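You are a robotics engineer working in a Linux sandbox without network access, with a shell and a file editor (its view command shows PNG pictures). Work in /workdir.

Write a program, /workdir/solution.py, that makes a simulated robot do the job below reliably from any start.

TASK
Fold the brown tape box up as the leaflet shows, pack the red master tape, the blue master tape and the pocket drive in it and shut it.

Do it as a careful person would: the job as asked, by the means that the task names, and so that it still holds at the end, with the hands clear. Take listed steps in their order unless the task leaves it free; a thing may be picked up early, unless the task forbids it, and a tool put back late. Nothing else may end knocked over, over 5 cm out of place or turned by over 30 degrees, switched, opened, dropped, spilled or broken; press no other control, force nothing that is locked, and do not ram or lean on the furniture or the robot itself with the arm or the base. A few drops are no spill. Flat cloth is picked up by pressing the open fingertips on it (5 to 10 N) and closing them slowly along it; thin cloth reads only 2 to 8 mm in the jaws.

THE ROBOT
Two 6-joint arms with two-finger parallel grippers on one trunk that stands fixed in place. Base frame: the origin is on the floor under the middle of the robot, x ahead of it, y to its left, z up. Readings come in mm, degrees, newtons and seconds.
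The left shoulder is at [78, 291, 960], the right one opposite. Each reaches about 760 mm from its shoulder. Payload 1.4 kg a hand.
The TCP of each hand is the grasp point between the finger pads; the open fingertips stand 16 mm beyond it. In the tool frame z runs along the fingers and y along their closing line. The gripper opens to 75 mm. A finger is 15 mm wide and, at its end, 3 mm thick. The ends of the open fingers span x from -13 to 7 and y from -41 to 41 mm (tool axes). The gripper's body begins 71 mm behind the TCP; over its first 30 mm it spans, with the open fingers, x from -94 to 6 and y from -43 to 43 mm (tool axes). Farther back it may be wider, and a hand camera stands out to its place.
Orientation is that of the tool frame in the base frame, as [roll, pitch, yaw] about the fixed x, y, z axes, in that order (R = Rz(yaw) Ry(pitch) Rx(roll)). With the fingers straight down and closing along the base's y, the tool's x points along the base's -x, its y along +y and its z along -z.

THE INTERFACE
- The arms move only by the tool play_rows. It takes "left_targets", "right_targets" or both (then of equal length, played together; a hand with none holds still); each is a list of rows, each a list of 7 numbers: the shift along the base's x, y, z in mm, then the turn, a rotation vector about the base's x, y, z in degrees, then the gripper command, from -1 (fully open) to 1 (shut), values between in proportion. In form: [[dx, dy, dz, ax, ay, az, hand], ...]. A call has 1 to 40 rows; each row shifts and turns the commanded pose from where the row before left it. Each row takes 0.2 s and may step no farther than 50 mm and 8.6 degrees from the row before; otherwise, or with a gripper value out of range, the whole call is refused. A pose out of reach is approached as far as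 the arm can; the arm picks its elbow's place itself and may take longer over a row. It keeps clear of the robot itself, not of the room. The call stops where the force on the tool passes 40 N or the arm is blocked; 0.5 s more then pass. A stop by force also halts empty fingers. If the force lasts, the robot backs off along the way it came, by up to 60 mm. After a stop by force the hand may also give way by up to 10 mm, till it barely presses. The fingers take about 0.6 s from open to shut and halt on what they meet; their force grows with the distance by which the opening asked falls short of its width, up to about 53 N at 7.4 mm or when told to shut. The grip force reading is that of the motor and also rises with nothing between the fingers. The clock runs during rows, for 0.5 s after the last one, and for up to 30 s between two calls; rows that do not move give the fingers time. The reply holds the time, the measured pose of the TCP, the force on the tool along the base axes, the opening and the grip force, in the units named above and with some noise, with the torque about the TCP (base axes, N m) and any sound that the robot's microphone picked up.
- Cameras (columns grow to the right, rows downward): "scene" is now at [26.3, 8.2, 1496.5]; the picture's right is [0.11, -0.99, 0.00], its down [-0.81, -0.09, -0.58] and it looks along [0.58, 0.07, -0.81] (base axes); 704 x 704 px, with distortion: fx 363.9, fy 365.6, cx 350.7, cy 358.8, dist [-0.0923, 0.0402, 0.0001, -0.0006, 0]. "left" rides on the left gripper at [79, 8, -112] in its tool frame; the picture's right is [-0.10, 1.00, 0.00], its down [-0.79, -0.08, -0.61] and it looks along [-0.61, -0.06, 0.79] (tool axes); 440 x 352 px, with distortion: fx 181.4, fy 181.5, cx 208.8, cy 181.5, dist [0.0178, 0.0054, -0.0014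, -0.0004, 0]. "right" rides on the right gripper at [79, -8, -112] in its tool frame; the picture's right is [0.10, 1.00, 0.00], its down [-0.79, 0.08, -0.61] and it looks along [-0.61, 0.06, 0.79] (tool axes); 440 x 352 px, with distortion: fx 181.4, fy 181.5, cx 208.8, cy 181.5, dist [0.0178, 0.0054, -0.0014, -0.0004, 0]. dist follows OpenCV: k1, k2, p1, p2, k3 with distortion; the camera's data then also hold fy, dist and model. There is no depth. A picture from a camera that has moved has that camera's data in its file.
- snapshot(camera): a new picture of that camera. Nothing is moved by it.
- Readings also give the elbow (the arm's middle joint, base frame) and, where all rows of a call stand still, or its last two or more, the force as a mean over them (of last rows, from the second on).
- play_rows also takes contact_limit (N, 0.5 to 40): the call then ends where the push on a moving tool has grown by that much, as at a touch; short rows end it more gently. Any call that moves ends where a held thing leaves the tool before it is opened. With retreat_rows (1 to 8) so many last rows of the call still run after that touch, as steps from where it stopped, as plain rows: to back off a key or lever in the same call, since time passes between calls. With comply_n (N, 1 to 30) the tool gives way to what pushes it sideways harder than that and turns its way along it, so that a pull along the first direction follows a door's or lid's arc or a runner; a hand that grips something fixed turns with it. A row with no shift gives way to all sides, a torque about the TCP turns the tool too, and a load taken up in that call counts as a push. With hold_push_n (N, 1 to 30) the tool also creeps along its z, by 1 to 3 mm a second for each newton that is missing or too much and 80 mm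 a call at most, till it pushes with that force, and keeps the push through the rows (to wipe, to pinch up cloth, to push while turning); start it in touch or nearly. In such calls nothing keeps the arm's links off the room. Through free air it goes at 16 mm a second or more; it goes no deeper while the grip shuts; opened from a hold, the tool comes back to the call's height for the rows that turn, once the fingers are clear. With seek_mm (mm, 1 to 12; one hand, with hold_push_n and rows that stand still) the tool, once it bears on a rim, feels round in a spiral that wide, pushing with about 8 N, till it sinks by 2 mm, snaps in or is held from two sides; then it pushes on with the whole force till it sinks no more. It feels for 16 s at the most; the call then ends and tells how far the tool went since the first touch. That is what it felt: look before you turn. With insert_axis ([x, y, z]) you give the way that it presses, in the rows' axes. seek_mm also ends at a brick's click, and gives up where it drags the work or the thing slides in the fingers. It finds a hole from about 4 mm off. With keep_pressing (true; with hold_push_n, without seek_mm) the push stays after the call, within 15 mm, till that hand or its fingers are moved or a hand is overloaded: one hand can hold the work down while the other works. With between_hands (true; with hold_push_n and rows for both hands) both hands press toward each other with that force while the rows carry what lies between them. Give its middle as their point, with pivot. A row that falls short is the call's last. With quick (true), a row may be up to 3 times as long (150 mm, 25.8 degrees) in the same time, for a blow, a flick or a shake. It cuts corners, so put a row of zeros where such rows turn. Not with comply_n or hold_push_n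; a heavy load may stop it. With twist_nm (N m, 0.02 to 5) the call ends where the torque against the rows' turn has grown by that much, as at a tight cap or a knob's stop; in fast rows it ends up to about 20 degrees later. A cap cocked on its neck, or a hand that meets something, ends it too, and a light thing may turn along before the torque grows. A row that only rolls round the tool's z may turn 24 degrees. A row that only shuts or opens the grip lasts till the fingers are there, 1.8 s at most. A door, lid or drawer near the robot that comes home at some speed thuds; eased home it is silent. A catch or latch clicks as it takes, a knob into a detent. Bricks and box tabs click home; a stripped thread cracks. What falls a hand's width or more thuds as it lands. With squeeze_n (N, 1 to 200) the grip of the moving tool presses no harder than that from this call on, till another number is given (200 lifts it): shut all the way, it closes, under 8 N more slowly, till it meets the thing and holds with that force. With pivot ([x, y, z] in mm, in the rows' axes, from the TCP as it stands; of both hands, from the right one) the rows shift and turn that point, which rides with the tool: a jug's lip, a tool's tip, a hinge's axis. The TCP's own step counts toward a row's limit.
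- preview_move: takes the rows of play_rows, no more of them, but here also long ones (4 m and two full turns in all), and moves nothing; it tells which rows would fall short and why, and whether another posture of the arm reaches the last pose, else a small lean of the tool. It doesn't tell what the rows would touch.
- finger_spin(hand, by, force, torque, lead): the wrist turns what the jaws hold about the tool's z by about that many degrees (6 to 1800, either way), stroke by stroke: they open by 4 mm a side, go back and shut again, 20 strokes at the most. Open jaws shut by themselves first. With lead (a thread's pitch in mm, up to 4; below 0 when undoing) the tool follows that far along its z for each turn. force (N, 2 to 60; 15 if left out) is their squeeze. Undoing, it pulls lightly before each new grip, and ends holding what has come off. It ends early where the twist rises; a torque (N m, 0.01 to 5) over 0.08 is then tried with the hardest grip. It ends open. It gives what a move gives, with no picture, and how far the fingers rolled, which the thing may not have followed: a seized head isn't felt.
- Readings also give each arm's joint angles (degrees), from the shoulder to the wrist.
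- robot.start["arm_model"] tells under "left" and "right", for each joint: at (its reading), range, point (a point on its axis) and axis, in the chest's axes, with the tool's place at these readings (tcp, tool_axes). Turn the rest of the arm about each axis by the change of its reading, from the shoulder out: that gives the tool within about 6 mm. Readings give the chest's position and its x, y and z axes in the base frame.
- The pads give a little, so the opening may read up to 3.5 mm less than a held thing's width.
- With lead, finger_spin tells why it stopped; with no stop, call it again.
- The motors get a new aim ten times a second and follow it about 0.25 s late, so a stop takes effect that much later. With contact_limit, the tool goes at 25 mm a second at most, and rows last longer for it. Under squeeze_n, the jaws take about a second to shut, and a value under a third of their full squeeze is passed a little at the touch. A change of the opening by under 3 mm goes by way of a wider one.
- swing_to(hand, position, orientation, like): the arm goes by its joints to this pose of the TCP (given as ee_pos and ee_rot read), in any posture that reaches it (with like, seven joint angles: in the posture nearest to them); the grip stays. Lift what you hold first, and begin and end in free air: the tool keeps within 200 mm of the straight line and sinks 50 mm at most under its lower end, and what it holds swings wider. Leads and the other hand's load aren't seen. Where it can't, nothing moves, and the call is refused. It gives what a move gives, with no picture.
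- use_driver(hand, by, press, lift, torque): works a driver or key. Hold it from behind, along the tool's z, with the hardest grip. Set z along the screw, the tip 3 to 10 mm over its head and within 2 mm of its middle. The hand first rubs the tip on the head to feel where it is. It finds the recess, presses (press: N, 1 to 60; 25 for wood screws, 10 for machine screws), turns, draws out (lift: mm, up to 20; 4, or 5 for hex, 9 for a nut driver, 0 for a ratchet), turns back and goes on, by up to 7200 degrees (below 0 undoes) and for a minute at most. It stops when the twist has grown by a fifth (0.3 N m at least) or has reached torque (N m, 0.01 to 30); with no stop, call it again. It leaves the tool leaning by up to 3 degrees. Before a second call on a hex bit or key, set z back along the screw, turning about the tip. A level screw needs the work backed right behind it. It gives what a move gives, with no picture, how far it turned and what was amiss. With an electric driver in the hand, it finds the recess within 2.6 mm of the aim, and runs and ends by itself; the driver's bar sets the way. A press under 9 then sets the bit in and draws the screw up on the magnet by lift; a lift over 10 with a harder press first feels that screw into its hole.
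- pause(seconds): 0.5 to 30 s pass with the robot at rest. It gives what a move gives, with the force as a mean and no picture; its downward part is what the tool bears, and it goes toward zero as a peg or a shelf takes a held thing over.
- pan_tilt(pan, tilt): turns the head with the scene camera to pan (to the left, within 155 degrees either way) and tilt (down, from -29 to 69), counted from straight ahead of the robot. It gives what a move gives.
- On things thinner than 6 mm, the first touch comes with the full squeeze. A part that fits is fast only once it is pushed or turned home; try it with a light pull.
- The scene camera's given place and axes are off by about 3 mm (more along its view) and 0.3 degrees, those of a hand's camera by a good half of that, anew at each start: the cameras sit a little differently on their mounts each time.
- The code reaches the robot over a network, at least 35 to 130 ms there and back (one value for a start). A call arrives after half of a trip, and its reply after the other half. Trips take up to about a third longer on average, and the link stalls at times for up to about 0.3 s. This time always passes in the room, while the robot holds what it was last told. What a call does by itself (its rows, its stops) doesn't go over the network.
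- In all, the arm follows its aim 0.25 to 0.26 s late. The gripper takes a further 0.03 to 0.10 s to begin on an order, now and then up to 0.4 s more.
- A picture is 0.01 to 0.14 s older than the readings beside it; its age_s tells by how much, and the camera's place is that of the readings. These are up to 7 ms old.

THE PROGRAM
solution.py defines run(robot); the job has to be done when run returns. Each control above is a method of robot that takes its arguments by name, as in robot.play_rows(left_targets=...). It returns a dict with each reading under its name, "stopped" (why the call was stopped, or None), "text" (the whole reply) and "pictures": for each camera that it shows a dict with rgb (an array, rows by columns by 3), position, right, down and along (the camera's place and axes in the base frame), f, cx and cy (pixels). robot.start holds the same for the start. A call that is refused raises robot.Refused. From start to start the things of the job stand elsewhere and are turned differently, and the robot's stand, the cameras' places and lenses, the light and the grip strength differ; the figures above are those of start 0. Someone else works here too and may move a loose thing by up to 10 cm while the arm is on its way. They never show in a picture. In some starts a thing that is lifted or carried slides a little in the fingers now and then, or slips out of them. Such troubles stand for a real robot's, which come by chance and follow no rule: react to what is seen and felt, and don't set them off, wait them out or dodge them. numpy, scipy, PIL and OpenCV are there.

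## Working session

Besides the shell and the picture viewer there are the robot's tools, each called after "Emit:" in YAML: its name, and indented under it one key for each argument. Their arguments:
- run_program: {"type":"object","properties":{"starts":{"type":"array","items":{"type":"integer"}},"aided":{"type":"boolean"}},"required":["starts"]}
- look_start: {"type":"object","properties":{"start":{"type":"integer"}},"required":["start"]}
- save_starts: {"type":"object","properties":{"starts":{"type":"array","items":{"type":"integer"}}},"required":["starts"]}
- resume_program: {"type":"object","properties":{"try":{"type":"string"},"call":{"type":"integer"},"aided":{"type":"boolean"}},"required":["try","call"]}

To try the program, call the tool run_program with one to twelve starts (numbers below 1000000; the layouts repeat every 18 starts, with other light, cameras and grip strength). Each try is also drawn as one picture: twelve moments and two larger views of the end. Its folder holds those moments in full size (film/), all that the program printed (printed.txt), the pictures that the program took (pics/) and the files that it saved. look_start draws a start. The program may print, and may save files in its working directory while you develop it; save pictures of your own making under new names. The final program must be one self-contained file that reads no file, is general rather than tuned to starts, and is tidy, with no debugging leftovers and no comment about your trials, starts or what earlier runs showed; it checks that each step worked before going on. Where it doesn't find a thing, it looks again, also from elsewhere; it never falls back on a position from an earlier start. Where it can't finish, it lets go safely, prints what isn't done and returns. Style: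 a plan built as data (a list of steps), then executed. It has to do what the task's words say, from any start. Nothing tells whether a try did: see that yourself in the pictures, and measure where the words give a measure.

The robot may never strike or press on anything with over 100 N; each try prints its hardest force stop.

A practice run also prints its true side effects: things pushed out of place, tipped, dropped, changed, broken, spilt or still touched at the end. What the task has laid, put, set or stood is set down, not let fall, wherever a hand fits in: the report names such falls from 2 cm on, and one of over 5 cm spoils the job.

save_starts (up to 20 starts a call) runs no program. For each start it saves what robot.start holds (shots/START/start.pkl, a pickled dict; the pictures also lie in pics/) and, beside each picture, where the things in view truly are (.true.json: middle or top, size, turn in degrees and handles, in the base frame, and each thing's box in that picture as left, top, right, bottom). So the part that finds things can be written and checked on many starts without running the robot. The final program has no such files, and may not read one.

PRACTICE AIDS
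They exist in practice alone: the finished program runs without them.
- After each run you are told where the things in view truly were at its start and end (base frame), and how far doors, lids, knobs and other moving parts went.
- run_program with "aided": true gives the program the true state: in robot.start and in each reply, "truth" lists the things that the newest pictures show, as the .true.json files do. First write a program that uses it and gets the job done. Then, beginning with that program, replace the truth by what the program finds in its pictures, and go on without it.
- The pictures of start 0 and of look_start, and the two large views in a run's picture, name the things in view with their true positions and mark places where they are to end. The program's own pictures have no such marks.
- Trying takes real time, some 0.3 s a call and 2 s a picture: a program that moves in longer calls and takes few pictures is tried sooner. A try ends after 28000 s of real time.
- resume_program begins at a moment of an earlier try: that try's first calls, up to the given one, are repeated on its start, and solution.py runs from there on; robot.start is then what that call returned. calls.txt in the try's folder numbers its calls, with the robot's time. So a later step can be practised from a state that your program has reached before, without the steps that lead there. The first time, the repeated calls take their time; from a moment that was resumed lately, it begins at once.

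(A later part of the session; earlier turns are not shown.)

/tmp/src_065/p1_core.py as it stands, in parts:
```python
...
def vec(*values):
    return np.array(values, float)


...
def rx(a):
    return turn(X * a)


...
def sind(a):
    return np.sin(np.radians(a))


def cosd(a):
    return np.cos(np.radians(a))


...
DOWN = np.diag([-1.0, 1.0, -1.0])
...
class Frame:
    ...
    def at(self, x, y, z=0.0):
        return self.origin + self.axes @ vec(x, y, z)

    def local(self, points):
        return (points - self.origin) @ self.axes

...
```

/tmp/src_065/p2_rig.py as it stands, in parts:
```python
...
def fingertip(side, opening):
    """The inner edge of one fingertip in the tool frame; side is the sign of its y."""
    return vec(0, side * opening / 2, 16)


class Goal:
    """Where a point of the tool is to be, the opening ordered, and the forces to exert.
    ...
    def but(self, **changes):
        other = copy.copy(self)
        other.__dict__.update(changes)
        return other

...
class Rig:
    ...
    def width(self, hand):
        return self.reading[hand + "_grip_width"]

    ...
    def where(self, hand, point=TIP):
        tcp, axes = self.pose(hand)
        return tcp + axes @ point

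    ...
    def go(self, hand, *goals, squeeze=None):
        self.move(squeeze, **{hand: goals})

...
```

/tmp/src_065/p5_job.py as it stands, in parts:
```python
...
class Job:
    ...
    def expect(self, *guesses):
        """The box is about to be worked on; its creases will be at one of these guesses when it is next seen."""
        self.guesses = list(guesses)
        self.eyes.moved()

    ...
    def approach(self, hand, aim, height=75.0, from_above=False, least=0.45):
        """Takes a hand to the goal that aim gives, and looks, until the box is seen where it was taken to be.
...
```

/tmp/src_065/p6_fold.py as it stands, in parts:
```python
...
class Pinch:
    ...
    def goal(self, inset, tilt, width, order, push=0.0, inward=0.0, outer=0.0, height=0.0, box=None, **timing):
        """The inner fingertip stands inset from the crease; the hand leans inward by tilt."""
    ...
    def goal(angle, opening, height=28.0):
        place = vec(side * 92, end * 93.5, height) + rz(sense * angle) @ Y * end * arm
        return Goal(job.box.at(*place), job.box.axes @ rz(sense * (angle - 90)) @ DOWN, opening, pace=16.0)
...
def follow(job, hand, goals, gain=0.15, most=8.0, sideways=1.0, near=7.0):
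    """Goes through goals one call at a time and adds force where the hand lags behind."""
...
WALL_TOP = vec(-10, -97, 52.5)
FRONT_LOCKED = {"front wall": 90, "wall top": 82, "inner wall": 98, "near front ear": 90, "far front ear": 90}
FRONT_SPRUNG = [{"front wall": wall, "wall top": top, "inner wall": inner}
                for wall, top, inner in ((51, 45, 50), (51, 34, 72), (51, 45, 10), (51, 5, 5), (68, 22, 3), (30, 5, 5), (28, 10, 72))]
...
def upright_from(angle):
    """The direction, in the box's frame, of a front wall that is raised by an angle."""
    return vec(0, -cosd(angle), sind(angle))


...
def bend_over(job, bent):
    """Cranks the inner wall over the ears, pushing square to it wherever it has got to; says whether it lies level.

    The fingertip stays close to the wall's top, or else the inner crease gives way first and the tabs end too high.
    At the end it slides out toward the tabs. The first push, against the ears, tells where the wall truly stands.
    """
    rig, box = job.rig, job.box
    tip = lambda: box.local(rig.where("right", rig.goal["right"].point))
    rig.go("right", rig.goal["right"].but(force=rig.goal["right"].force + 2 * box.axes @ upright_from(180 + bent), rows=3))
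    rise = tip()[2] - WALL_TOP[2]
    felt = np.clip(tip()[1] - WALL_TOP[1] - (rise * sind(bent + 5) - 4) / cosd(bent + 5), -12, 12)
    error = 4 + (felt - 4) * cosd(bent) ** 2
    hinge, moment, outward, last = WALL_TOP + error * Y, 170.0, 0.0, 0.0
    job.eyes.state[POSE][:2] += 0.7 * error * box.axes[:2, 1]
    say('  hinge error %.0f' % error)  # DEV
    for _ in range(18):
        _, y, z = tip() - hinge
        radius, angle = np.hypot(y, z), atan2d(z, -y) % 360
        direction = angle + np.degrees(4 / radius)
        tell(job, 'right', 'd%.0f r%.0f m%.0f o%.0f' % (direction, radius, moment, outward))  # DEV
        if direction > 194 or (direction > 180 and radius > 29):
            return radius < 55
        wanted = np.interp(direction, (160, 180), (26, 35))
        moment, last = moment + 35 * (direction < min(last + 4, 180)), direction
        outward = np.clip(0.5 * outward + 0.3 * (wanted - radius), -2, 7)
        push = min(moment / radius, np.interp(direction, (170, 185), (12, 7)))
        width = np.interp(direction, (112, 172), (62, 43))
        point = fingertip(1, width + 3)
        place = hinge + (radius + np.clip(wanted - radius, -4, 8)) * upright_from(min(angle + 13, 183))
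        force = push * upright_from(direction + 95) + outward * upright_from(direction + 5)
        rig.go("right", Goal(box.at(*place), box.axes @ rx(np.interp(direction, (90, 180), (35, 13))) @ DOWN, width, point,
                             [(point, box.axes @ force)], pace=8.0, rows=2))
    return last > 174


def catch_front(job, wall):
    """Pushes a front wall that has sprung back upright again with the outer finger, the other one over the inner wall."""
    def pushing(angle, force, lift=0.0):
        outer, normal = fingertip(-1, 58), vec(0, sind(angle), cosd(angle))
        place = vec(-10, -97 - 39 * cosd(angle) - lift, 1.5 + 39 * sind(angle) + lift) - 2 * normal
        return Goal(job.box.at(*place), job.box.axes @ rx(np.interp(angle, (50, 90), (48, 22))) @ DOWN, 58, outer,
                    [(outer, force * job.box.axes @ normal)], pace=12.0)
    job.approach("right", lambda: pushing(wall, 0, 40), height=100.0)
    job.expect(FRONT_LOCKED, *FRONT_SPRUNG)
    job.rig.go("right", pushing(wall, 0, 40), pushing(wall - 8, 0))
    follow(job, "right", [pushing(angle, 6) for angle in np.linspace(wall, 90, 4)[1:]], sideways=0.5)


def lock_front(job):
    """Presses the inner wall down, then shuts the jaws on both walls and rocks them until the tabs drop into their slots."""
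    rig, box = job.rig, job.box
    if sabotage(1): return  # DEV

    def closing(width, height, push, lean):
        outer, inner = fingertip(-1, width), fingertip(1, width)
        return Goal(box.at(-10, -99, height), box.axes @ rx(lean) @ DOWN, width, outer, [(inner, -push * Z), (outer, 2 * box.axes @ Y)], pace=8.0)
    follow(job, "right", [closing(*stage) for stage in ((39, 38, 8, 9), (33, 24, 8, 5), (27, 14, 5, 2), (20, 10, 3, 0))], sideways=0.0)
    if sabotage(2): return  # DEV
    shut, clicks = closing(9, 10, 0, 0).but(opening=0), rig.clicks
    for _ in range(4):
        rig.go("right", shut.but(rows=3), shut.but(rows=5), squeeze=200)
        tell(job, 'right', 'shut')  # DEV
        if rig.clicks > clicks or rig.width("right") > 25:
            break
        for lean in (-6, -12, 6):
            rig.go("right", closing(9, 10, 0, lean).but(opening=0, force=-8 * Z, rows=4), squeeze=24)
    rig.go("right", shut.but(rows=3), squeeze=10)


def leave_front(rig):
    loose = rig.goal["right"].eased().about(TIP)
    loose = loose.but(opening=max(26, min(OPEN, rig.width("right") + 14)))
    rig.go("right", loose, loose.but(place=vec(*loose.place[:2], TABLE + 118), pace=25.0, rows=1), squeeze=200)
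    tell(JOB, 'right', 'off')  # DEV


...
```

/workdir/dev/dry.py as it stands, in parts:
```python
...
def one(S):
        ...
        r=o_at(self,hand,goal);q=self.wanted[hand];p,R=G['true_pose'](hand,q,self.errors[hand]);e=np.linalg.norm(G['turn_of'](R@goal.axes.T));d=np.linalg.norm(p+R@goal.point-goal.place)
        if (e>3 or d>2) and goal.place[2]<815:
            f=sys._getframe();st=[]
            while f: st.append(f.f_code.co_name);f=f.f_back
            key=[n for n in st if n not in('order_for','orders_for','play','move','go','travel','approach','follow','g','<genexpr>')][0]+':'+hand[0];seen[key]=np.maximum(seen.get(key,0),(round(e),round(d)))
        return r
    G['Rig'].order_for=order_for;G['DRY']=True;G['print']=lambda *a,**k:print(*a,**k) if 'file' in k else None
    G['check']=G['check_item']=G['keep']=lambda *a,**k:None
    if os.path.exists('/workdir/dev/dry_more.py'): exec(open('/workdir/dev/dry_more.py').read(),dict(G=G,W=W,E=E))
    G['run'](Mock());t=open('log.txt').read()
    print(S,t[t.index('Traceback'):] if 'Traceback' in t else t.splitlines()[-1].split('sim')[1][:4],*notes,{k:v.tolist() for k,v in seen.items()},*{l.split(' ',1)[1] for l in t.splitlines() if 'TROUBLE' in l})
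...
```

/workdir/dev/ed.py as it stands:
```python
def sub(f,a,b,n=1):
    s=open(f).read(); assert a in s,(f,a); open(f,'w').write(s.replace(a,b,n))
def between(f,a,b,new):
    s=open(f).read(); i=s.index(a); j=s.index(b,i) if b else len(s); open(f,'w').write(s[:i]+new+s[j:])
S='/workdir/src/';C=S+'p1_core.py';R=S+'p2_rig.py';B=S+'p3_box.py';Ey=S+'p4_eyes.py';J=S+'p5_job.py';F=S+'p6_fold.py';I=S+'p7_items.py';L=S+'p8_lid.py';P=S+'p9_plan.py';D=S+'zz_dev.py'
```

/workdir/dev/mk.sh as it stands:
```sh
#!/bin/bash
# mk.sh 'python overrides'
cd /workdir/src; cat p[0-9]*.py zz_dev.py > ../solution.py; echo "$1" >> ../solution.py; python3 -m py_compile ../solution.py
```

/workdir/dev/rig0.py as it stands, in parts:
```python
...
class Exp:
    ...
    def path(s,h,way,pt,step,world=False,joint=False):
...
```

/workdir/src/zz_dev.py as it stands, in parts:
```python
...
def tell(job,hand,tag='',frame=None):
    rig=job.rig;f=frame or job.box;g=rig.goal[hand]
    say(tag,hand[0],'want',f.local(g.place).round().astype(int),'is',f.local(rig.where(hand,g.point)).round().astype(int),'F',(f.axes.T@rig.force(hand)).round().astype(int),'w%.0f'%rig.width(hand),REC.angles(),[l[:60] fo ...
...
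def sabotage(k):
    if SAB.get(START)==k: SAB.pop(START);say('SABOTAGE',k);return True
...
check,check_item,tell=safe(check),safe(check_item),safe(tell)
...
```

```bash
cd /workdir && cat > /tmp/e1.py <<'E'
import sys;sys.path.insert(0,'/workdir/dev')
from ed import *
sub(F,'''    The fingertip stays close to the wall's top, or else the inner crease gives way first and the tabs end too high.
    At the end it slides out toward the tabs. The first push, against the ears, tells where the wall truly stands.
''','''    The fingertip stays close to the wall's top, or else the inner crease gives way first and the tabs end too high.
    The first push, against the ears, tells where the wall truly stands.
''')
sub(F,'''        if direction > 194 or (direction > 180 and radius > 29):
            return radius < 55
        wanted = np.interp(direction, (160, 180), (26, 35))
''','''        if direction > 172:
            return radius < 55
''')
sub(F,"hinge, moment, outward, last = WALL_TOP + error * Y, 170.0, 0.0, 0.0","hinge, wanted, moment, outward, last = WALL_TOP + error * Y, 26.0, 170.0, 0.0, 0.0")
sub(F,"moment + 35 * (direction < min(last + 4, 180)), direction","moment + 35 * (direction < last + 4), direction")
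sub(F,"        push = min(moment / radius, np.interp(direction, (170, 185), (12, 7)))\n","")
sub(F,"force = push * upright_from(direction + 95)","force = min(moment / radius, 12) * upright_from(direction + 95)")
sub(F,"rx(np.interp(direction, (90, 180), (35, 13)))","rx(np.interp(direction, (90, 180), (35, 24)))")
sub(F,"return last > 174","return last > 164")
between(F,"def catch_front","def leave_front",'''def catch_front(job, wall):
    """Pushes a front wall that has sprung back upright again with the outer finger, the other one over the inner wall."""
    def pushing(angle, force, lift=0.0, width=58, lever=39):
        outer, normal = fingertip(-1, width), vec(0, sind(angle), cosd(angle))
        place = vec(-10, -97 - lever * cosd(angle) - lift, 1.5 + lever * sind(angle) + lift) - 2 * normal
        return Goal(job.box.at(*place), job.box.axes @ rx(np.interp(angle, (50, 90), (48, 42))) @ DOWN, width, outer,
                    [(outer, force * job.box.axes @ normal)], pace=12.0)
    job.approach("right", lambda: pushing(wall, 0, 40), height=100.0)
    job.expect(FRONT_LOCKED, *FRONT_SPRUNG)
    job.rig.go("right", pushing(wall, 0, 40), pushing(wall - 8, 0), *[pushing(angle, 4) for angle in np.linspace(wall, 90, 4)[1:-1]])
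    tell(job, 'right', 'caught')  # DEV
    follow(job, "right", [pushing(90, 6), pushing(90, 6, width=28, lever=41).but(rows=4)], 0.3, sideways=0.0, near=3.5)


def lock_front(job):
    """Presses the inner wall down, then shuts the jaws on both walls and rocks them until the tabs drop into their slots.

    With the outer finger on the front wall and the jaws nearly shut, the inner one bears right beside the wall's top.
    """
    rig, box = job.rig, job.box
    if sabotage(1): return  # DEV

    def closing(width, height, push, lean):
        outer, inner = fingertip(-1, width), fingertip(1, width)
        return Goal(box.at(-10, -99, height), box.axes @ rx(lean) @ DOWN, width, outer, [(inner, -push * Z), (outer, 3 * box.axes @ Y)], pace=8.0, rows=3)
    follow(job, "right", [closing(*stage) for stage in ((28, 42, 8, 26), (21, 42, 11, 24), (21, 33, 14, 16), (21, 22, 12, 7), (20, 10, 6, 0))], sideways=0.0)
    if sabotage(2): return  # DEV
    shut, clicks = closing(9, 10, 0, 0).but(opening=0), rig.clicks
    for _ in range(4):
        rig.go("right", shut, shut.but(rows=5), squeeze=200)
        tell(job, 'right', 'shut')  # DEV
        if sabotage(3): break  # DEV
        if rig.clicks > clicks or rig.width("right") > 25:
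            break
        for lean in (-6, -12, 6):
            rig.go("right", closing(9, 10, 0, lean).but(opening=0, force=-8 * Z, rows=4), squeeze=24)
    rig.go("right", shut, squeeze=10)


''')
E
python3 /tmp/e1.py && dev/mk.sh 'OVERRIDE=0;GO_ON=False;bench("roll");STOP=2;ATTEMPTS=1'; cat > dev/tr.sh <<'E'
#!/bin/bash
# trace of the closing stage in the newest n runs
for d in $(ls -d /workdir/runs/* | tail -${1:-1}); do echo "-- ${d##*/}"; awk '/ d1[4-9][0-9] |caught/{p=1} p' $d/log.txt | sed 's/r want \[ *-10 */[/; s/  */ /g; s/box([^)]*)[-0-9]*\/[-0-9]* //' | cut -c1-130; done
E
chmod +x dev/tr.sh
```

```text
(no output)
```

Emit:
resume_program:
  try: "061_start147"
  call: 225
  aided: true

```text
start 147: the program ran to its end; ended at 597 s after 83 calls; force stops 0; side effects: none; picture: runs/071_start147/film.png
truly, at the start (base frame, mm): brown tape box middle [503.0, 188.0, 751.0], turned 8.0 degrees; master tape middle [390.0, -104.0, 758.0], turned 150.0 degrees; brown tape box inside top [503.0, 189.0, 753.0], turned 8.0 degrees; master tape middle [473.0, -275.0, 758.0], turned 6.0 degrees; pocket drive middle [512.0, -102.0, 758.0], turned -81.0 degrees; brown tape box left side middle [387.0, 172.0, 751.0], turned to 0.0 degrees (shut 90.0, open 0.0); brown tape box left front ear middle [403.0, 51.0, 751.0], turned to -0.0 degrees (shut 90.0, open 0.0); brown tape box left back ear middle [371.0, 293.0, 751.0], turned to 0.0 degrees (shut 90.0, open 0.0); brown tape box front wall middle [519.0, 66.0, 751.0], turned to -0.0 degrees (shut 90.0, open 0.0); brown tape box wall top middle [523.0, 38.0, 751.0], turned to -0.0 degrees (shut 90.0, open 0.0); brown tape box inner wall middle [527.0, 10.0, 751.0], turned to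 -0.0 degrees (shut 90.0, open 0.0); brown tape box back wall middle [487.0, 309.0, 751.0], turned to -0.0 degrees (shut 90.0, open 0.0); brown tape box left lid wing middle [365.0, 414.0, 751.0], turned to 0.0 degrees (shut 90.0, open 0.0); brown tape box right side middle [619.0, 203.0, 751.0], turned to 0.0 degrees (shut 90.0, open 0.0); brown tape box right front ear middle [635.0, 81.0, 751.0], turned to -0.0 degrees (shut 90.0, open 0.0); brown tape box lid middle [472.0, 425.0, 751.0], turned to 0.0 degrees (shut 90.0, open 0.0)
truly, at the end (base frame, mm): brown tape box middle [393.0, 139.0, 751.0], turned 5.0 degrees; master tape middle [364.0, -229.0, 758.0], turned -180.0 degrees; brown tape box inside top [393.0, 141.0, 753.0], turned 5.0 degrees; master tape middle [473.0, -275.0, 758.0], turned 6.0 degrees; pocket drive middle [384.0, -346.0, 758.0], turned 0.0 degrees; brown tape box left lid wing middle [266.0, 372.0, 752.0], turned to -0.0 degrees (shut 90.0, open 0.0); brown tape box lid flap middle [364.0, 489.0, 752.0], turned to 0.0 degrees (shut 90.0, open 0.0); brown tape box lid middle [373.0, 377.0, 752.0], turned to -0.0 degrees (shut 90.0, open 0.0); brown tape box left back ear middle [321.0, 225.0, 779.0], turned to 92.9 degrees (shut 90.0, open 0.0); brown tape box back wall middle [383.0, 261.0, 752.0], turned to 0.0 degrees (shut 90.0, open 0.0); brown tape box right lid wing middle [479.0, 390.0, 752.0], turned to 0.1 degrees (shut 90.0, open 0.0); brown tape box right back ear middle [450.0, 239.0, 780.0], turned to 86.5 degrees (shut 90.0, open 0.0); brown tape box left side middle [300.0, 131.0, 777.0], turned to 86.4 degrees (shut 90.0, open 0.0)
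truly, parts that move: brown tape box left side turns from 90 (shut) to 0 (open) degrees: 0 at the start, 0 to 148 on the way, 86.4 at the end; brown tape box left front ear turns from 90 (shut) to 0 (open) degrees: -0 at the start, -32.2 to 151.7 on the way, 86.3 at the end; brown tape box left back ear turns from 90 (shut) to 0 (open) degrees: 0 at the start, -32.2 to 164.8 on the way, 92.9 at the end; brown tape box front wall turns from 90 (shut) to 0 (open) degrees: -0 at the start, -3.4 to 91.5 on the way, 52 at the end; brown tape box wall top turns from 90 (shut) to 0 (open) degrees: -0 at the start, -0.3 to 97.3 on the way, 57.2 at the end; brown tape box inner wall turns from 90 (shut) to 0 (open) degrees: -0 at the start, -0 to 8 on the way, 1.5 at the end; brown tape box back wall turns from 90 (shut) to 0 (open) degrees: -0 at the start, -1.2 to 1 on the way, 0 at the end; brown tape box left lid wing turns from 90 (shut) to 0 (open) degrees: 0 at the start, 0 to 0 on the way, -0 at the end
trouble: the inner wall did not lock
Not done: roll and lock the front wall (the inner wall did not lock).
```

```bash
cd /workdir; dev/tr.sh 1
```

```text
-- 071_start147
#37 d141 r19 m170 o4 [-79 72] is [ -9 -84 68] F [ 2 -10 4] w55 WT=28 
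#38 d148 r19 m170 o4 [-76 69] is [ -9 -82 66] F [ -1 -10 6] w53 WT=35 
#39 d159 r19 m170 o4 [-74 66] is [ -9 -80 63] F [-1 -8 7] w50 WT=50 
#40 d168 r20 m170 o4 [-72 61] is [ -8 -78 60] F [ 0 -9 9] w46 WT=63 
#41 d172 r19 m170 o4 [-71 57] is [ -9 -78 59] F [ 0 -9 9] w44 nFE=112 WT=64 
#42 d172 r19 m170 o4 [-71 56] is [ -8 -79 59] F [ 0 -7 9] w42 WT=66 
#43 f[0. 0.] [-99 42] is [ -8 -106 46] F [-1 -6 10] w28 fFE=102 nFE=109 WT=69 
#44 f[ 0. -1.] [-99 42] is [ -9 -100 47] F [ 0 -4 13] w21 nFE=104 WT=73 
#45 f[ 0. -2.] [-99 42] is [ -8 -100 47] F [ 1 -5 14] w21 
#46 f[ 0. -4.] [-99 42] is [ -8 -100 46] F [ 1 -4 16] w21 fS=86 WT=76 
#47 f[ 0. -5.] [-99 33] is [ -8 -101 44] F [-1 -5 22] w21 fS=91 nFE=102 WT=92 
#48 f[ 0. -7.] [-99 33] is [ -8 -100 43] F [-1 -5 24] w20 
#49 f[ 0. -8.] [-99 33] is [ -8 -101 42] F [-1 -5 26] w20 
#50 f[ 0. -8.] [-99 22] is [ -8 -100 45] F [-3 -8 28] w20 
#51 f[ 0. -8.] [-99 22] is [ -8 -100 45] F [-1 -7 28] w20 
#52 f[ 0. -8.] [-99 22] is [ -8 -100 45] F [-1 -6 28] w20 WT=94 
#53 f[ 0. -8.] [-99 10] is [ -8 -98 48] F [-2 -8 26] w20 
#54 f[ 0. -8.] [-99 10] is [ -8 -98 48] F [-2 -7 26] w20 
#55 f[ 0. -8.] [-99 10] is [ -7 -99 48] F [-1 -7 24] w20 
#56 shut [-99 10] is [ -6 -88 54] F [ 1 -2 13] w0 fS=89 fFE=97 nFE=94 WT=90 IW=0 
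#60 shut [-99 10] is [ -6 -88 53] F [-1 -4 12] w0 fS=91 fFE=94 WT=96 
#64 shut [-99 10] is [ -6 -88 53] F [-2 -5 12] w0 fFE=91 nFE=92 
#68 shut [-99 10] is [ -6 -88 53] F [-1 -4 13] w0 nFE=90 
#73 off [-95 118] is [-10 -94 118] F [-5 -3 -1] w26 fS=85 fFE=85 FW=52 nFE=88 WT=57 
#80 TROUBLE the inner wall did not lock nS=86 
#83 END 
#83 wall 114 sim 597.4
```

```bash
cd /workdir && cat > /tmp/e2.py <<'E'
import sys;sys.path.insert(0,'/workdir/dev')
from ed import *
between(F,"def lock_front","def leave_front",'''def astride(job, width, height, lean, push, side=2.0):
    """The jaws astride the wall: the outer fingertip against the front wall at a height, the inner one pushing down."""
    box, outer, inner = job.box, fingertip(-1, width), fingertip(1, width)
    return Goal(box.at(-10, -99, height), box.axes @ rx(lean) @ DOWN, width, outer, [(inner, -push * Z), (outer, side * box.axes @ Y)], pace=8.0)


def outer_height(job):
    return job.box.local(job.rig.where("right", job.rig.goal["right"].point))[2]


def crease_top(job):
    """Presses hard right beside the wall's top, so that its outer crease is bent all the way, and slides out toward the tabs."""
    for stage in ((28, 42, 26, 8, 3), (21, 42, 24, 12, 3), (21, 42, 24, 22, 3), (21, 42, 24, 22, 3)):
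        job.rig.go("right", astride(job, *stage).but(rows=3))
        tell(job, 'right', 'crease')  # DEV
    if outer_height(job) > 32:
        job.rig.go("right", astride(job, 21, 42, 24, 6).but(rows=3), astride(job, 42, 39, 22, 5, 6).but(rows=6))
        tell(job, 'right', 'slid')  # DEV


def lock_front(job):
    """Presses the inner wall down, then shuts the jaws on both walls and rocks them until the tabs drop into their slots."""
    rig, stages = job.rig, ((39, 38, 9, 8), (33, 24, 5, 8), (27, 14, 2, 5), (20, 10, 0, 3))
    if sabotage(1): return  # DEV
    follow(job, "right", [astride(job, *stage) for stage in stages if stage[1] < max(12, outer_height(job) + 8)], sideways=0.0)
    if sabotage(2): return  # DEV
    shut, clicks = astride(job, 9, 10, 0, 0).but(opening=0, rows=3), rig.clicks
    for _ in range(4):
        rig.go("right", shut, shut.but(rows=5), squeeze=200)
        tell(job, 'right', 'shut')  # DEV
        if sabotage(3): break  # DEV
        if rig.clicks > clicks or rig.width("right") > 25:
            break
        for lean in (-6, -12, 6):
            rig.go("right", astride(job, 9, 10, lean, 0).but(opening=0, force=-8 * Z, rows=4), squeeze=24)
    rig.go("right", shut, squeeze=10)


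''')
sub(F,"            lock_front(job)\n","            crease_top(job)\n            lock_front(job)\n")
sub(F,"if direction > 172:","if direction > 168:")
sub(F,"return last > 164","return last > 162")
E
python3 /tmp/e2.py && dev/mk.sh 'OVERRIDE=0;GO_ON=False;bench("roll");STOP=2;ATTEMPTS=1'
```

```text
(no output)
```

Emit:
resume_program:
  try: "061_start147"
  call: 225
  aided: true

```text
start 147: the program ran to its end; ended at 610 s after 84 calls; force stops 0; side effects: none; picture: runs/072_start147/film.png
truly, at the start (base frame, mm): brown tape box middle [503.0, 188.0, 751.0], turned 8.0 degrees; master tape middle [390.0, -104.0, 758.0], turned 150.0 degrees; brown tape box inside top [503.0, 189.0, 753.0], turned 8.0 degrees; master tape middle [473.0, -275.0, 758.0], turned 6.0 degrees; pocket drive middle [512.0, -102.0, 758.0], turned -81.0 degrees; brown tape box left side middle [387.0, 172.0, 751.0], turned to 0.0 degrees (shut 90.0, open 0.0); brown tape box left front ear middle [403.0, 51.0, 751.0], turned to -0.0 degrees (shut 90.0, open 0.0); brown tape box left back ear middle [371.0, 293.0, 751.0], turned to 0.0 degrees (shut 90.0, open 0.0); brown tape box front wall middle [519.0, 66.0, 751.0], turned to -0.0 degrees (shut 90.0, open 0.0); brown tape box wall top middle [523.0, 38.0, 751.0], turned to -0.0 degrees (shut 90.0, open 0.0); brown tape box inner wall middle [527.0, 10.0, 751.0], turned to -0.0 degrees (shut 90.0, open 0.0); brown tape box back wall middle [487.0, 309.0, 751.0], turned to -0.0 degrees (shut 90.0, open 0.0); brown tape box left lid wing middle [365.0, 414.0, 751.0], turned to 0.0 degrees (shut 90.0, open 0.0); brown tape box right side middle [619.0, 203.0, 751.0], turned to 0.0 degrees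 (shut 90.0, open 0.0); brown tape box right front ear middle [635.0, 81.0, 751.0], turned to -0.0 degrees (shut 90.0, open 0.0); brown tape box lid middle [472.0, 425.0, 751.0], turned to 0.0 degrees (shut 90.0, open 0.0)
truly, at the end (base frame, mm): brown tape box middle [390.0, 136.0, 751.0], turned 4.0 degrees; master tape middle [364.0, -229.0, 758.0], turned -180.0 degrees; brown tape box inside top [390.0, 137.0, 753.0], turned 4.0 degrees; master tape middle [473.0, -275.0, 758.0], turned 6.0 degrees; pocket drive middle [384.0, -346.0, 758.0], turned 0.0 degrees; brown tape box left lid wing middle [265.0, 370.0, 752.0], turned to -0.0 degrees (shut 90.0, open 0.0); brown tape box lid flap middle [364.0, 486.0, 752.0], turned to 0.1 degrees (shut 90.0, open 0.0); brown tape box lid middle [373.0, 374.0, 752.0], turned to -0.0 degrees (shut 90.0, open 0.0); brown tape box left back ear middle [321.0, 222.0, 776.0], turned to 92.9 degrees (shut 90.0, open 0.0); brown tape box back wall middle [381.0, 258.0, 752.0], turned to 0.0 degrees (shut 90.0, open 0.0); brown tape box right lid wing middle [479.0, 386.0, 752.0], turned to 0.0 degrees (shut 90.0, open 0.0); brown tape box right back ear middle [447.0, 235.0, 778.0], turned to 86.5 degrees (shut 90.0, open 0.0); brown tape box left side middle [300.0, 129.0, 777.0], turned to 91.5 degrees (shut 90.0, open 0.0)
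truly, parts that move: brown tape box left side turns from 90 (shut) to 0 (open) degrees: 0 at the start, 0 to 91.9 on the way, 91.5 at the end; brown tape box left front ear turns from 90 (shut) to 0 (open) degrees: -0 at the start, -0 to 108.4 on the way, 89.6 at the end; brown tape box left back ear turns from 90 (shut) to 0 (open) degrees: 0 at the start, 0 to 93.1 on the way, 92.9 at the end; brown tape box front wall turns from 90 (shut) to 0 (open) degrees: -0 at the start, -0.5 to 91.2 on the way, 89.5 at the end; brown tape box wall top turns from 90 (shut) to 0 (open) degrees: -0 at the start, -0 to 97.2 on the way, 85.1 at the end; brown tape box inner wall turns from 90 (shut) to 0 (open) degrees: -0 at the start, -0 to 110.9 on the way, 94.1 at the end; brown tape box back wall turns from 90 (shut) to 0 (open) degrees: -0 at the start, -0.7 to 1.1 on the way, 0 at the end; brown tape box left lid wing turns from 90 (shut) to 0 (open) degrees: 0 at the start, 0 to 0 on the way, -0 at the end
The box is folded, packed and shut.
```

Emit:
resume_program:
  try: "063_start13"
  call: 210
  aided: true

```text
start 13: the program ran to its end; ended at 490 s after 43 calls; force stops 2, the hardest at 40 N; side effects: none; picture: runs/073_start13/film.png
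truly, at the start (base frame, mm): brown tape box middle [535.0, 28.0, 752.0], turned 28.0 degrees; master tape middle [396.0, -310.0, 758.0], turned 153.0 degrees; brown tape box inside top [534.0, 29.0, 753.0], turned 28.0 degrees; master tape middle [507.0, -436.0, 758.0], turned 161.0 degrees; pocket drive middle [591.0, -269.0, 758.0], turned -122.0 degrees; brown tape box left back ear middle [374.0, 79.0, 752.0], turned to -0.0 degrees (shut 90.0, open 0.0); brown tape box left side middle [432.0, -28.0, 752.0], turned to -0.0 degrees (shut 90.0, open 0.0); brown tape box left lid wing middle [326.0, 191.0, 751.0], turned to 0.0 degrees (shut 90.0, open 0.0); brown tape box back wall middle [477.0, 135.0, 752.0], turned to -0.1 degrees (shut 90.0, open 0.0); brown tape box left front ear middle [490.0, -136.0, 752.0], turned to 0.0 degrees (shut 90.0, open 0.0); brown tape box lid middle [422.0, 238.0, 751.0], turned to 0.1 degrees (shut 90.0, open 0.0); brown tape box front wall middle [593.0, -80.0, 752.0], turned to 0.0 degrees (shut 90.0, open 0.0); brown tape box lid flap middle [368.0, 337.0, 751.0], turned to -0.0 degrees (shut 90.0, open 0.0); brown tape box wall top middle [607.0, -105.0, 752.0], turned to 0.0 degrees (shut 90.0, open 0.0); brown tape box right back ear middle [580.0, 191.0, 752.0], turned to -0.0 degrees (shut 90.0, open 0.0); brown tape box inner wall middle [620.0, -130.0, 752.0], turned to 0.0 degrees (shut 90.0, open 0.0)
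truly, at the end (base frame, mm): brown tape box middle [383.0, 151.0, 752.0], turned 5.0 degrees; master tape middle [396.0, -310.0, 758.0], turned 153.0 degrees; brown tape box inside top [383.0, 152.0, 753.0], turned 5.0 degrees; master tape middle [507.0, -436.0, 758.0], turned 161.0 degrees; pocket drive middle [563.0, -337.0, 758.0], turned -121.0 degrees; brown tape box left lid wing middle [254.0, 383.0, 751.0], turned to -0.0 degrees (shut 90.0, open 0.0); brown tape box lid flap middle [351.0, 501.0, 752.0], turned to 0.1 degrees (shut 90.0, open 0.0); brown tape box lid middle [361.0, 389.0, 751.0], turned to 0.0 degrees (shut 90.0, open 0.0); brown tape box left back ear middle [308.0, 236.0, 780.0], turned to 93.4 degrees (shut 90.0, open 0.0); brown tape box back wall middle [372.0, 272.0, 752.0], turned to -0.0 degrees (shut 90.0, open 0.0); brown tape box right lid wing middle [467.0, 402.0, 752.0], turned to 0.1 degrees (shut 90.0, open 0.0); brown tape box right back ear middle [440.0, 250.0, 780.0], turned to 90.2 degrees (shut 90.0, open 0.0); brown tape box left side middle [289.0, 142.0, 777.0], turned to 82.8 degrees (shut 90.0, open 0.0)
truly, parts that move: brown tape box left back ear turns from 90 (shut) to 0 (open) degrees: -0 at the start, -17.4 to 164.7 on the way, 93.4 at the end; brown tape box left side turns from 90 (shut) to 0 (open) degrees: -0 at the start, -0 to 142.7 on the way, 82.8 at the end; brown tape box left lid wing turns from 90 (shut) to 0 (open) degrees: 0 at the start, 0 to 0 on the way, -0 at the end; brown tape box back wall turns from 90 (shut) to 0 (open) degrees: -0.1 at the start, -0.9 to 1.1 on the way, -0 at the end; brown tape box left front ear turns from 90 (shut) to 0 (open) degrees: 0 at the start, -17.4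 to 152 on the way, 86.2 at the end; brown tape box lid turns from 90 (shut) to 0 (open) degrees: 0.1 at the start, -0.2 to 1 on the way, 0 at the end; brown tape box front wall turns from 90 (shut) to 0 (open) degrees: 0 at the start, -2.3 to 91.3 on the way, 52 at the end; brown tape box lid flap turns from 90 (shut) to 0 (open) degrees: -0 at the start, -0 to 0.1 on the way, 0.1 at the end
trouble: a move was stopped: stopped in row 3 (right hand): the force on the tool passed its limit at 40 N (the readings are from after the stop); the commanded pose is now the measured one
Not done: roll and lock the front wall (a move was stopped: stopped in row 3 (right hand): the force on the tool passed its limit at 40 N (the readings are from after the stop); the commanded pose is now the measured one).
```

```bash
cd /workdir; dev/tr.sh 2
```

```text
-- 072_start147
#39 d142 r23 m170 o1 [-79 72] is [ -9 -80 70] F [ 0 -7 4] w57 WT=42 
#40 d158 r22 m170 o1 [-75 68] is [ -9 -77 65] F [-1 -6 6] w52 WT=57 
#41 d165 r22 m170 o2 [-71 61] is [ -9 -76 62] F [-2 -5 8] w47 nFE=100 WT=62 IW=12 
#42 d171 r22 m170 o2 [-70 58] is [ -8 -75 60] F [-1 -7 9] w45 nFE=93 WT=66 IW=15 
#43 crease [-99 42] is [ -9 -102 45] F [-2 -5 8] w27 nFE=90 WT=69 IW=17 
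#44 crease [-99 42] is [ -9 -100 44] F [-1 -4 14] w24 fS=86 fFE=96 WT=71 IW=25 
#45 crease [-99 42] is [ -9 -102 41] F [-1 -3 21] w24 IW=30 
#46 crease [-99 42] is [ -10 -103 15] F [ 1 2 12] w22 fS=90 fFE=90 FW=89 WT=97 IW=62 
#47 f[0. 0.] [-99 14] is [ -12 -100 6] F [-4 -5 3] w27 
#48 (the held thing left the tool;)
#49 f[0. 1.] [-99 10] is [-10 -99 6] F [2 1 1] w20 fS=88 WT=75 IW=93 
#50 shut [-99 10] is [-10 -99 6] F [ 2 -1 -1] w8 WT=69 IW=111 
#54 shut [-99 10] is [ -9 -98 5] F [-1 -3 -1] w8 WT=74 IW=106 
#58 shut [-99 10] is [ -8 -98 6] F [-2 -3 0] w8 FW=90 WT=77 IW=104 
#62 shut [-99 10] is [ -8 -97 6] F [ 1 -2 0] w9 WT=79 IW=101 
#67 off [-94 118] is [ -9 -94 120] F [-4 -4 -1] w26 
#80 top [-81 48] is [-11 -84 45] F [ 0 1 17] w0 WT=85 IW=94 
#84 END 
#84 wall 127 sim 609.9
-- 073_start13
#27 d141 r29 m170 o-1 [-77 72] is [-10 -76 73] F [-1 -3 3] w57 WT=40 
#28 d152 r26 m170 o-2 [-74 67] is [-10 -75 68] F [-1 -3 6] w53 WT=51 nFE=104 fFE=98 
#29 d158 r25 m170 o-1 [-72 63] is [ -9 -74 65] F [-1 -3 7] w49 WT=56 nFE=102 
#30 d167 r25 m170 o-0 [-71 61] is [-10 -73 62] F [-2 -3 7] w48 IW=13 WT=63 nFE=96 
#31 d170 r25 m170 o0 [-70 57] is [ -9 -72 61] F [-1 -5 7] w45 WT=66 nFE=90 fS=85 
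#32 crease [-99 42] is [ -10 -100 46] F [ 0 -4 11] w29 IW=15 WT=70 
#33 crease [-99 42] is [ -9 -99 46] F [-1 -4 13] w23 IW=24 WT=71 fFE=96 fS=86 
#34 (the force on the tool passed)
#36 anchor refused left
#36 anchor refused right
#36 TROUBLE a move was stopped: stopped in row 3 (right hand): the force on the tool passed its limit at 40 N (the readings are fr
#36 anchor refused left
#36 anchor refused right
#39 END 
#39 wall 61 sim 489.8
```

```bash
cd /workdir && python3 - <<'E'
import pickle,numpy as np
L=pickle.load(open('runs/073_start13/log.pkl','rb'))
for n in range(32,38):
    name,k,o=L[n];T={t['name'].replace('brown tape box','').strip():t.get('now') for t in o.get('truth') or []}
    print(n,name,[len(v) for v in k.values() if isinstance(v,list)],np.round(np.sum(k.get('right_targets',[[0]*7]),0)[:3]),o['time'],o['right_ee_pos'],o['right_contact_force'],o['right_grip_width'],o['left_contact_force'],{a:T.get(a) for a in ('front wall','wall top','inner wall')},str(o['stopped'])[:90],o.get('heard'))
L=pickle.load(open('runs/072_start147/log.pkl','rb'));print([(n,o['heard']) for n,(_,_,o) in enumerate(L) if o.get('heard')])
E
```

```text
32 play_rows [5] [-2. 12.  1.] 473.9 [390.2, 43.1, 815.2] [0.6, -4.3, 11.0] 28.8 [-2.7, 0.0, 26.3] {'front wall': 90.1, 'wall top': 69.5, 'inner wall': 14.9} None None
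33 play_rows [3] [ -3. -12. -16.] 475.6 [390.3, 40.7, 813.1] [-0.9, -3.7, 13.2] 22.9 [-2.0, 0.7, 26.2] {'front wall': 89.7, 'wall top': 71.4, 'inner wall': 23.9} None None
34 play_rows [3] [-12. -28. -35.] 477.7 [386.8, 41.1, 774.8] [0.3, 0.7, 0.0] 24.7 [-2.5, 0.5, 6.9] {'front wall': 88.8, 'wall top': 96.6, 'inner wall': 63.0} stopped in row 3 (right hand): the force on the tool passed its limit at 40 N (the reading None
35 play_rows [12] [0 0 0] 480.7 [387.0, 40.5, 775.1] [0.5, 0.2, 3.0] 24.1 [0.2, 0.1, -0.6] {'front wall': 88.8, 'wall top': 95.1, 'inner wall': 65.1} None None
36 play_rows [12] [-2. 25. 80.] 483.6 [382.4, 57.5, 846.1] [0.0, 0.2, -0.2] 74.8 [0.2, 0.5, -0.7] {'front wall': 52.0, 'wall top': 52.9, 'inner wall': 34.2} None None
37 play_rows [19, 19] [-194. -505.  154.] 488.2 [189.1, -444.0, 1004.4] [-0.9, 0.6, -0.8] 74.8 [-0.4, -0.6, -1.3] {'front wall': None, 'wall top': None, 'inner wall': None} None None
[(63, 'click, click')]
```

```bash
cd /workdir; ls; ls src dev; wc -l src/*.py; diff -r src /tmp/src_065 | head -150
```

```text
__pycache__
dev
pics
runs
shots
solution.py
src
start0
tab.py
dev:
ba.py
blk.py
calls.py
cam.py
clk.py
close.py
common.py
core.py
d1.py
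dry.py
e1.py
e10.py
e11.py
e12.py
e2.py
e3.py
e4.py
e5.py
e6.py
e7.py
e8.py
e9.py
ed.py
ends.py
exp_sweep.py
f1.py
f2.py
f3.py
f4.py
fitk.py
flatfit.py
full.py
hv.py
its.py
kin.py
lag.py
last.sh
lastp.py
left.py
lib.py
lib0.py
lib1.py
lifts.py
lockchk.py
mk.sh
model.py
mont.py
old_skills.py
regress.py
replay.py
rig0.py
roll.py
stic.py
strip.py
t.py
tidy.py
tr.sh
wings.py
wt.py

src:
p1_core.py
p2_rig.py
p3_box.py
p4_eyes.py
p5_job.py
p6_fold.py
p7_items.py
p8_lid.py
p9_plan.py
zz_dev.py
   200 src/p1_core.py
   281 src/p2_rig.py
    92 src/p3_box.py
   451 src/p4_eyes.py
   193 src/p5_job.py
   461 src/p6_fold.py
   215 src/p7_items.py
   127 src/p8_lid.py
    54 src/p9_plan.py
    93 src/zz_dev.py
  2167 total
diff -r src/p6_fold.py /tmp/src_065/p6_fold.py
287d286
<             crease_top(job)
365c364
<     The first push, against the ears, tells where the wall truly stands.
---
>     At the end it slides out toward the tabs. The first push, against the ears, tells where the wall truly stands.
373c372
<     hinge, wanted, moment, outward, last = WALL_TOP + error * Y, 26.0, 170.0, 0.0, 0.0
---
>     hinge, moment, outward, last = WALL_TOP + error * Y, 170.0, 0.0, 0.0
381c380
<         if direction > 168:
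---
>         if direction > 194 or (direction > 180 and radius > 29):
383c382,383
<         moment, last = moment + 35 * (direction < last + 4), direction
---
>         wanted = np.interp(direction, (160, 180), (26, 35))
>         moment, last = moment + 35 * (direction < min(last + 4, 180)), direction
384a385
>         push = min(moment / radius, np.interp(direction, (170, 185), (12, 7)))
388,389c389,390
<         force = min(moment / radius, 12) * upright_from(direction + 95) + outward * upright_from(direction + 5)
<         rig.go("right", Goal(box.at(*place), box.axes @ rx(np.interp(direction, (90, 180), (35, 24))) @ DOWN, width, point,
---
>         force = push * upright_from(direction + 95) + outward * upright_from(direction + 5)
>         rig.go("right", Goal(box.at(*place), box.axes @ rx(np.interp(direction, (90, 180), (35, 13))) @ DOWN, width, point,
391c392
<     return last > 162
---
>     return last > 174
396,399c397,400
<     def pushing(angle, force, lift=0.0, width=58, lever=39):
<         outer, normal = fingertip(-1, width), vec(0, sind(angle), cosd(angle))
<         place = vec(-10, -97 - lever * cosd(angle) - lift, 1.5 + lever * sind(angle) + lift) - 2 * normal
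<         return Goal(job.box.at(*place), job.box.axes @ rx(np.interp(angle, (50, 90), (48, 42))) @ DOWN, width, outer,
---
>     def pushing(angle, force, lift=0.0):
>         outer, normal = fingertip(-1, 58), vec(0, sind(angle), cosd(angle))
>         place = vec(-10, -97 - 39 * cosd(angle) - lift, 1.5 + 39 * sind(angle) + lift) - 2 * normal
>         return Goal(job.box.at(*place), job.box.axes @ rx(np.interp(angle, (50, 90), (48, 22))) @ DOWN, 58, outer,
403,425c404,405
<     job.rig.go("right", pushing(wall, 0, 40), pushing(wall - 8, 0), *[pushing(angle, 4) for angle in np.linspace(wall, 90, 4)[1:-1]])
<     tell(job, 'right', 'caught')  # DEV
<     follow(job, "right", [pushing(90, 6), pushing(90, 6, width=28, lever=41).but(rows=4)], 0.3, sideways=0.0, near=3.5)
< 
< 
< def astride(job, width, height, lean, push, side=2.0):
<     """The jaws astride the wall: the outer fingertip against the front wall at a height, the inner one pushing down."""
<     box, outer, inner = job.box, fingertip(-1, width), fingertip(1, width)
<     return Goal(box.at(-10, -99, height), box.axes @ rx(lean) @ DOWN, width, outer, [(inner, -push * Z), (outer, side * box.axes @ Y)], pace=8.0)
< 
< 
< def outer_height(job):
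<     return job.box.local(job.rig.where("right", job.rig.goal["right"].point))[2]
< 
< 
< def crease_top(job):
<     """Presses hard right beside the wall's top, so that its outer crease is bent all the way, and slides out toward the tabs."""
<     for stage in ((28, 42, 26, 8, 3), (21, 42, 24, 12, 3), (21, 42, 24, 22, 3), (21, 42, 24, 22, 3)):
<         job.rig.go("right", astride(job, *stage).but(rows=3))
<         tell(job, 'right', 'crease')  # DEV
<     if outer_height(job) > 32:
<         job.rig.go("right", astride(job, 21, 42, 24, 6).but(rows=3), astride(job, 42, 39, 22, 5, 6).but(rows=6))
<         tell(job, 'right', 'slid')  # DEV
---
>     job.rig.go("right", pushing(wall, 0, 40), pushing(wall - 8, 0))
>     follow(job, "right", [pushing(angle, 6) for angle in np.linspace(wall, 90, 4)[1:]], sideways=0.5)
430c410
<     rig, stages = job.rig, ((39, 38, 9, 8), (33, 24, 5, 8), (27, 14, 2, 5), (20, 10, 0, 3))
---
>     rig, box = job.rig, job.box
432c412,416
<     follow(job, "right", [astride(job, *stage) for stage in stages if stage[1] < max(12, outer_height(job) + 8)], sideways=0.0)
---
> 
>     def closing(width, height, push, lean):
>         outer, inner = fingertip(-1, width), fingertip(1, width)
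>         return Goal(box.at(-10, -99, height), box.axes @ rx(lean) @ DOWN, width, outer, [(inner, -push * Z), (outer, 2 * box.axes @ Y)], pace=8.0)
>     follow(job, "right", [closing(*stage) for stage in ((39, 38, 8, 9), (33, 24, 8, 5), (27, 14, 5, 2), (20, 10, 3, 0))], sideways=0.0)
434c418
<     shut, clicks = astride(job, 9, 10, 0, 0).but(opening=0, rows=3), rig.clicks
---
>     shut, clicks = closing(9, 10, 0, 0).but(opening=0), rig.clicks
436c420
<         rig.go("right", shut, shut.but(rows=5), squeeze=200)
---
>         rig.go("right", shut.but(rows=3), shut.but(rows=5), squeeze=200)
438d421
<         if sabotage(3): break  # DEV
442,443c425,426
<             rig.go("right", astride(job, 9, 10, lean, 0).but(opening=0, force=-8 * Z, rows=4), squeeze=24)
<     rig.go("right", shut, squeeze=10)
---
>             rig.go("right", closing(9, 10, 0, lean).but(opening=0, force=-8 * Z, rows=4), squeeze=24)
>     rig.go("right", shut.but(rows=3), squeeze=10)
diff -r src/zz_dev.py /tmp/src_065/zz_dev.py
76,93d75
< def resumed(job,angles):
<     REC.snapshot(camera='scene');say('resumed',REC.angles())
<     for n,a in angles.items(): job.eyes.folded(n,a,3.)
<     for n,t in REC.truth.items():
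<         if n in CREASES and 'now' in t: job.eyes.folded(n,t['now'],2.)
<     survey(job)
< WALLS={'far side':85,'near side':85,'far front ear':86,'near front ear':86,'far back ear':92,'near back ear':92}
< def resume(k,angles=WALLS): PLAN[:k]=[('resume',resumed,angles)]
< SPRUNG={**WALLS,'front wall':52,'wall top':42,'inner wall':65}
< BENCH={147:'061',118:'060',138:'060',7:'064',13:'063',185:'067',9:'063',2:'063',193:'067',0:'063'}
< def restored(job,title):
<     folder='/workdir/runs/%s_start%d/'%(BENCH[START],START);t=open(folder+'log.txt').read();n=int(re.search(r'#(\d+) ===== '+title,t)[1])
<     V=sum([pickle.load(open(f,'rb')) for f in sorted(glob.glob(folder+'views*.pkl'))],[]);d=[d for d in V if d['n']<=n and 'found' in d][-1]
<     job.eyes.state[:]=d['state'];job.eyes.covariance=d['cov'].astype(float)+1e-6*np.eye(STATES);job.desk_edge=float(re.search(r'desk (\d+)',t)[1])
<     if 'roll' not in title: [job.eyes.pin(c,job.eyes.angle(c)) for c in ('wall top','inner wall')]
<     job.rig.adrift.update(HANDS);job.overview()
< def bench(title):
<     k=next(i for i,s in enumerate(PLAN) if s[0].startswith(title));PLAN[:k]=[('resume',restored,title)]
```

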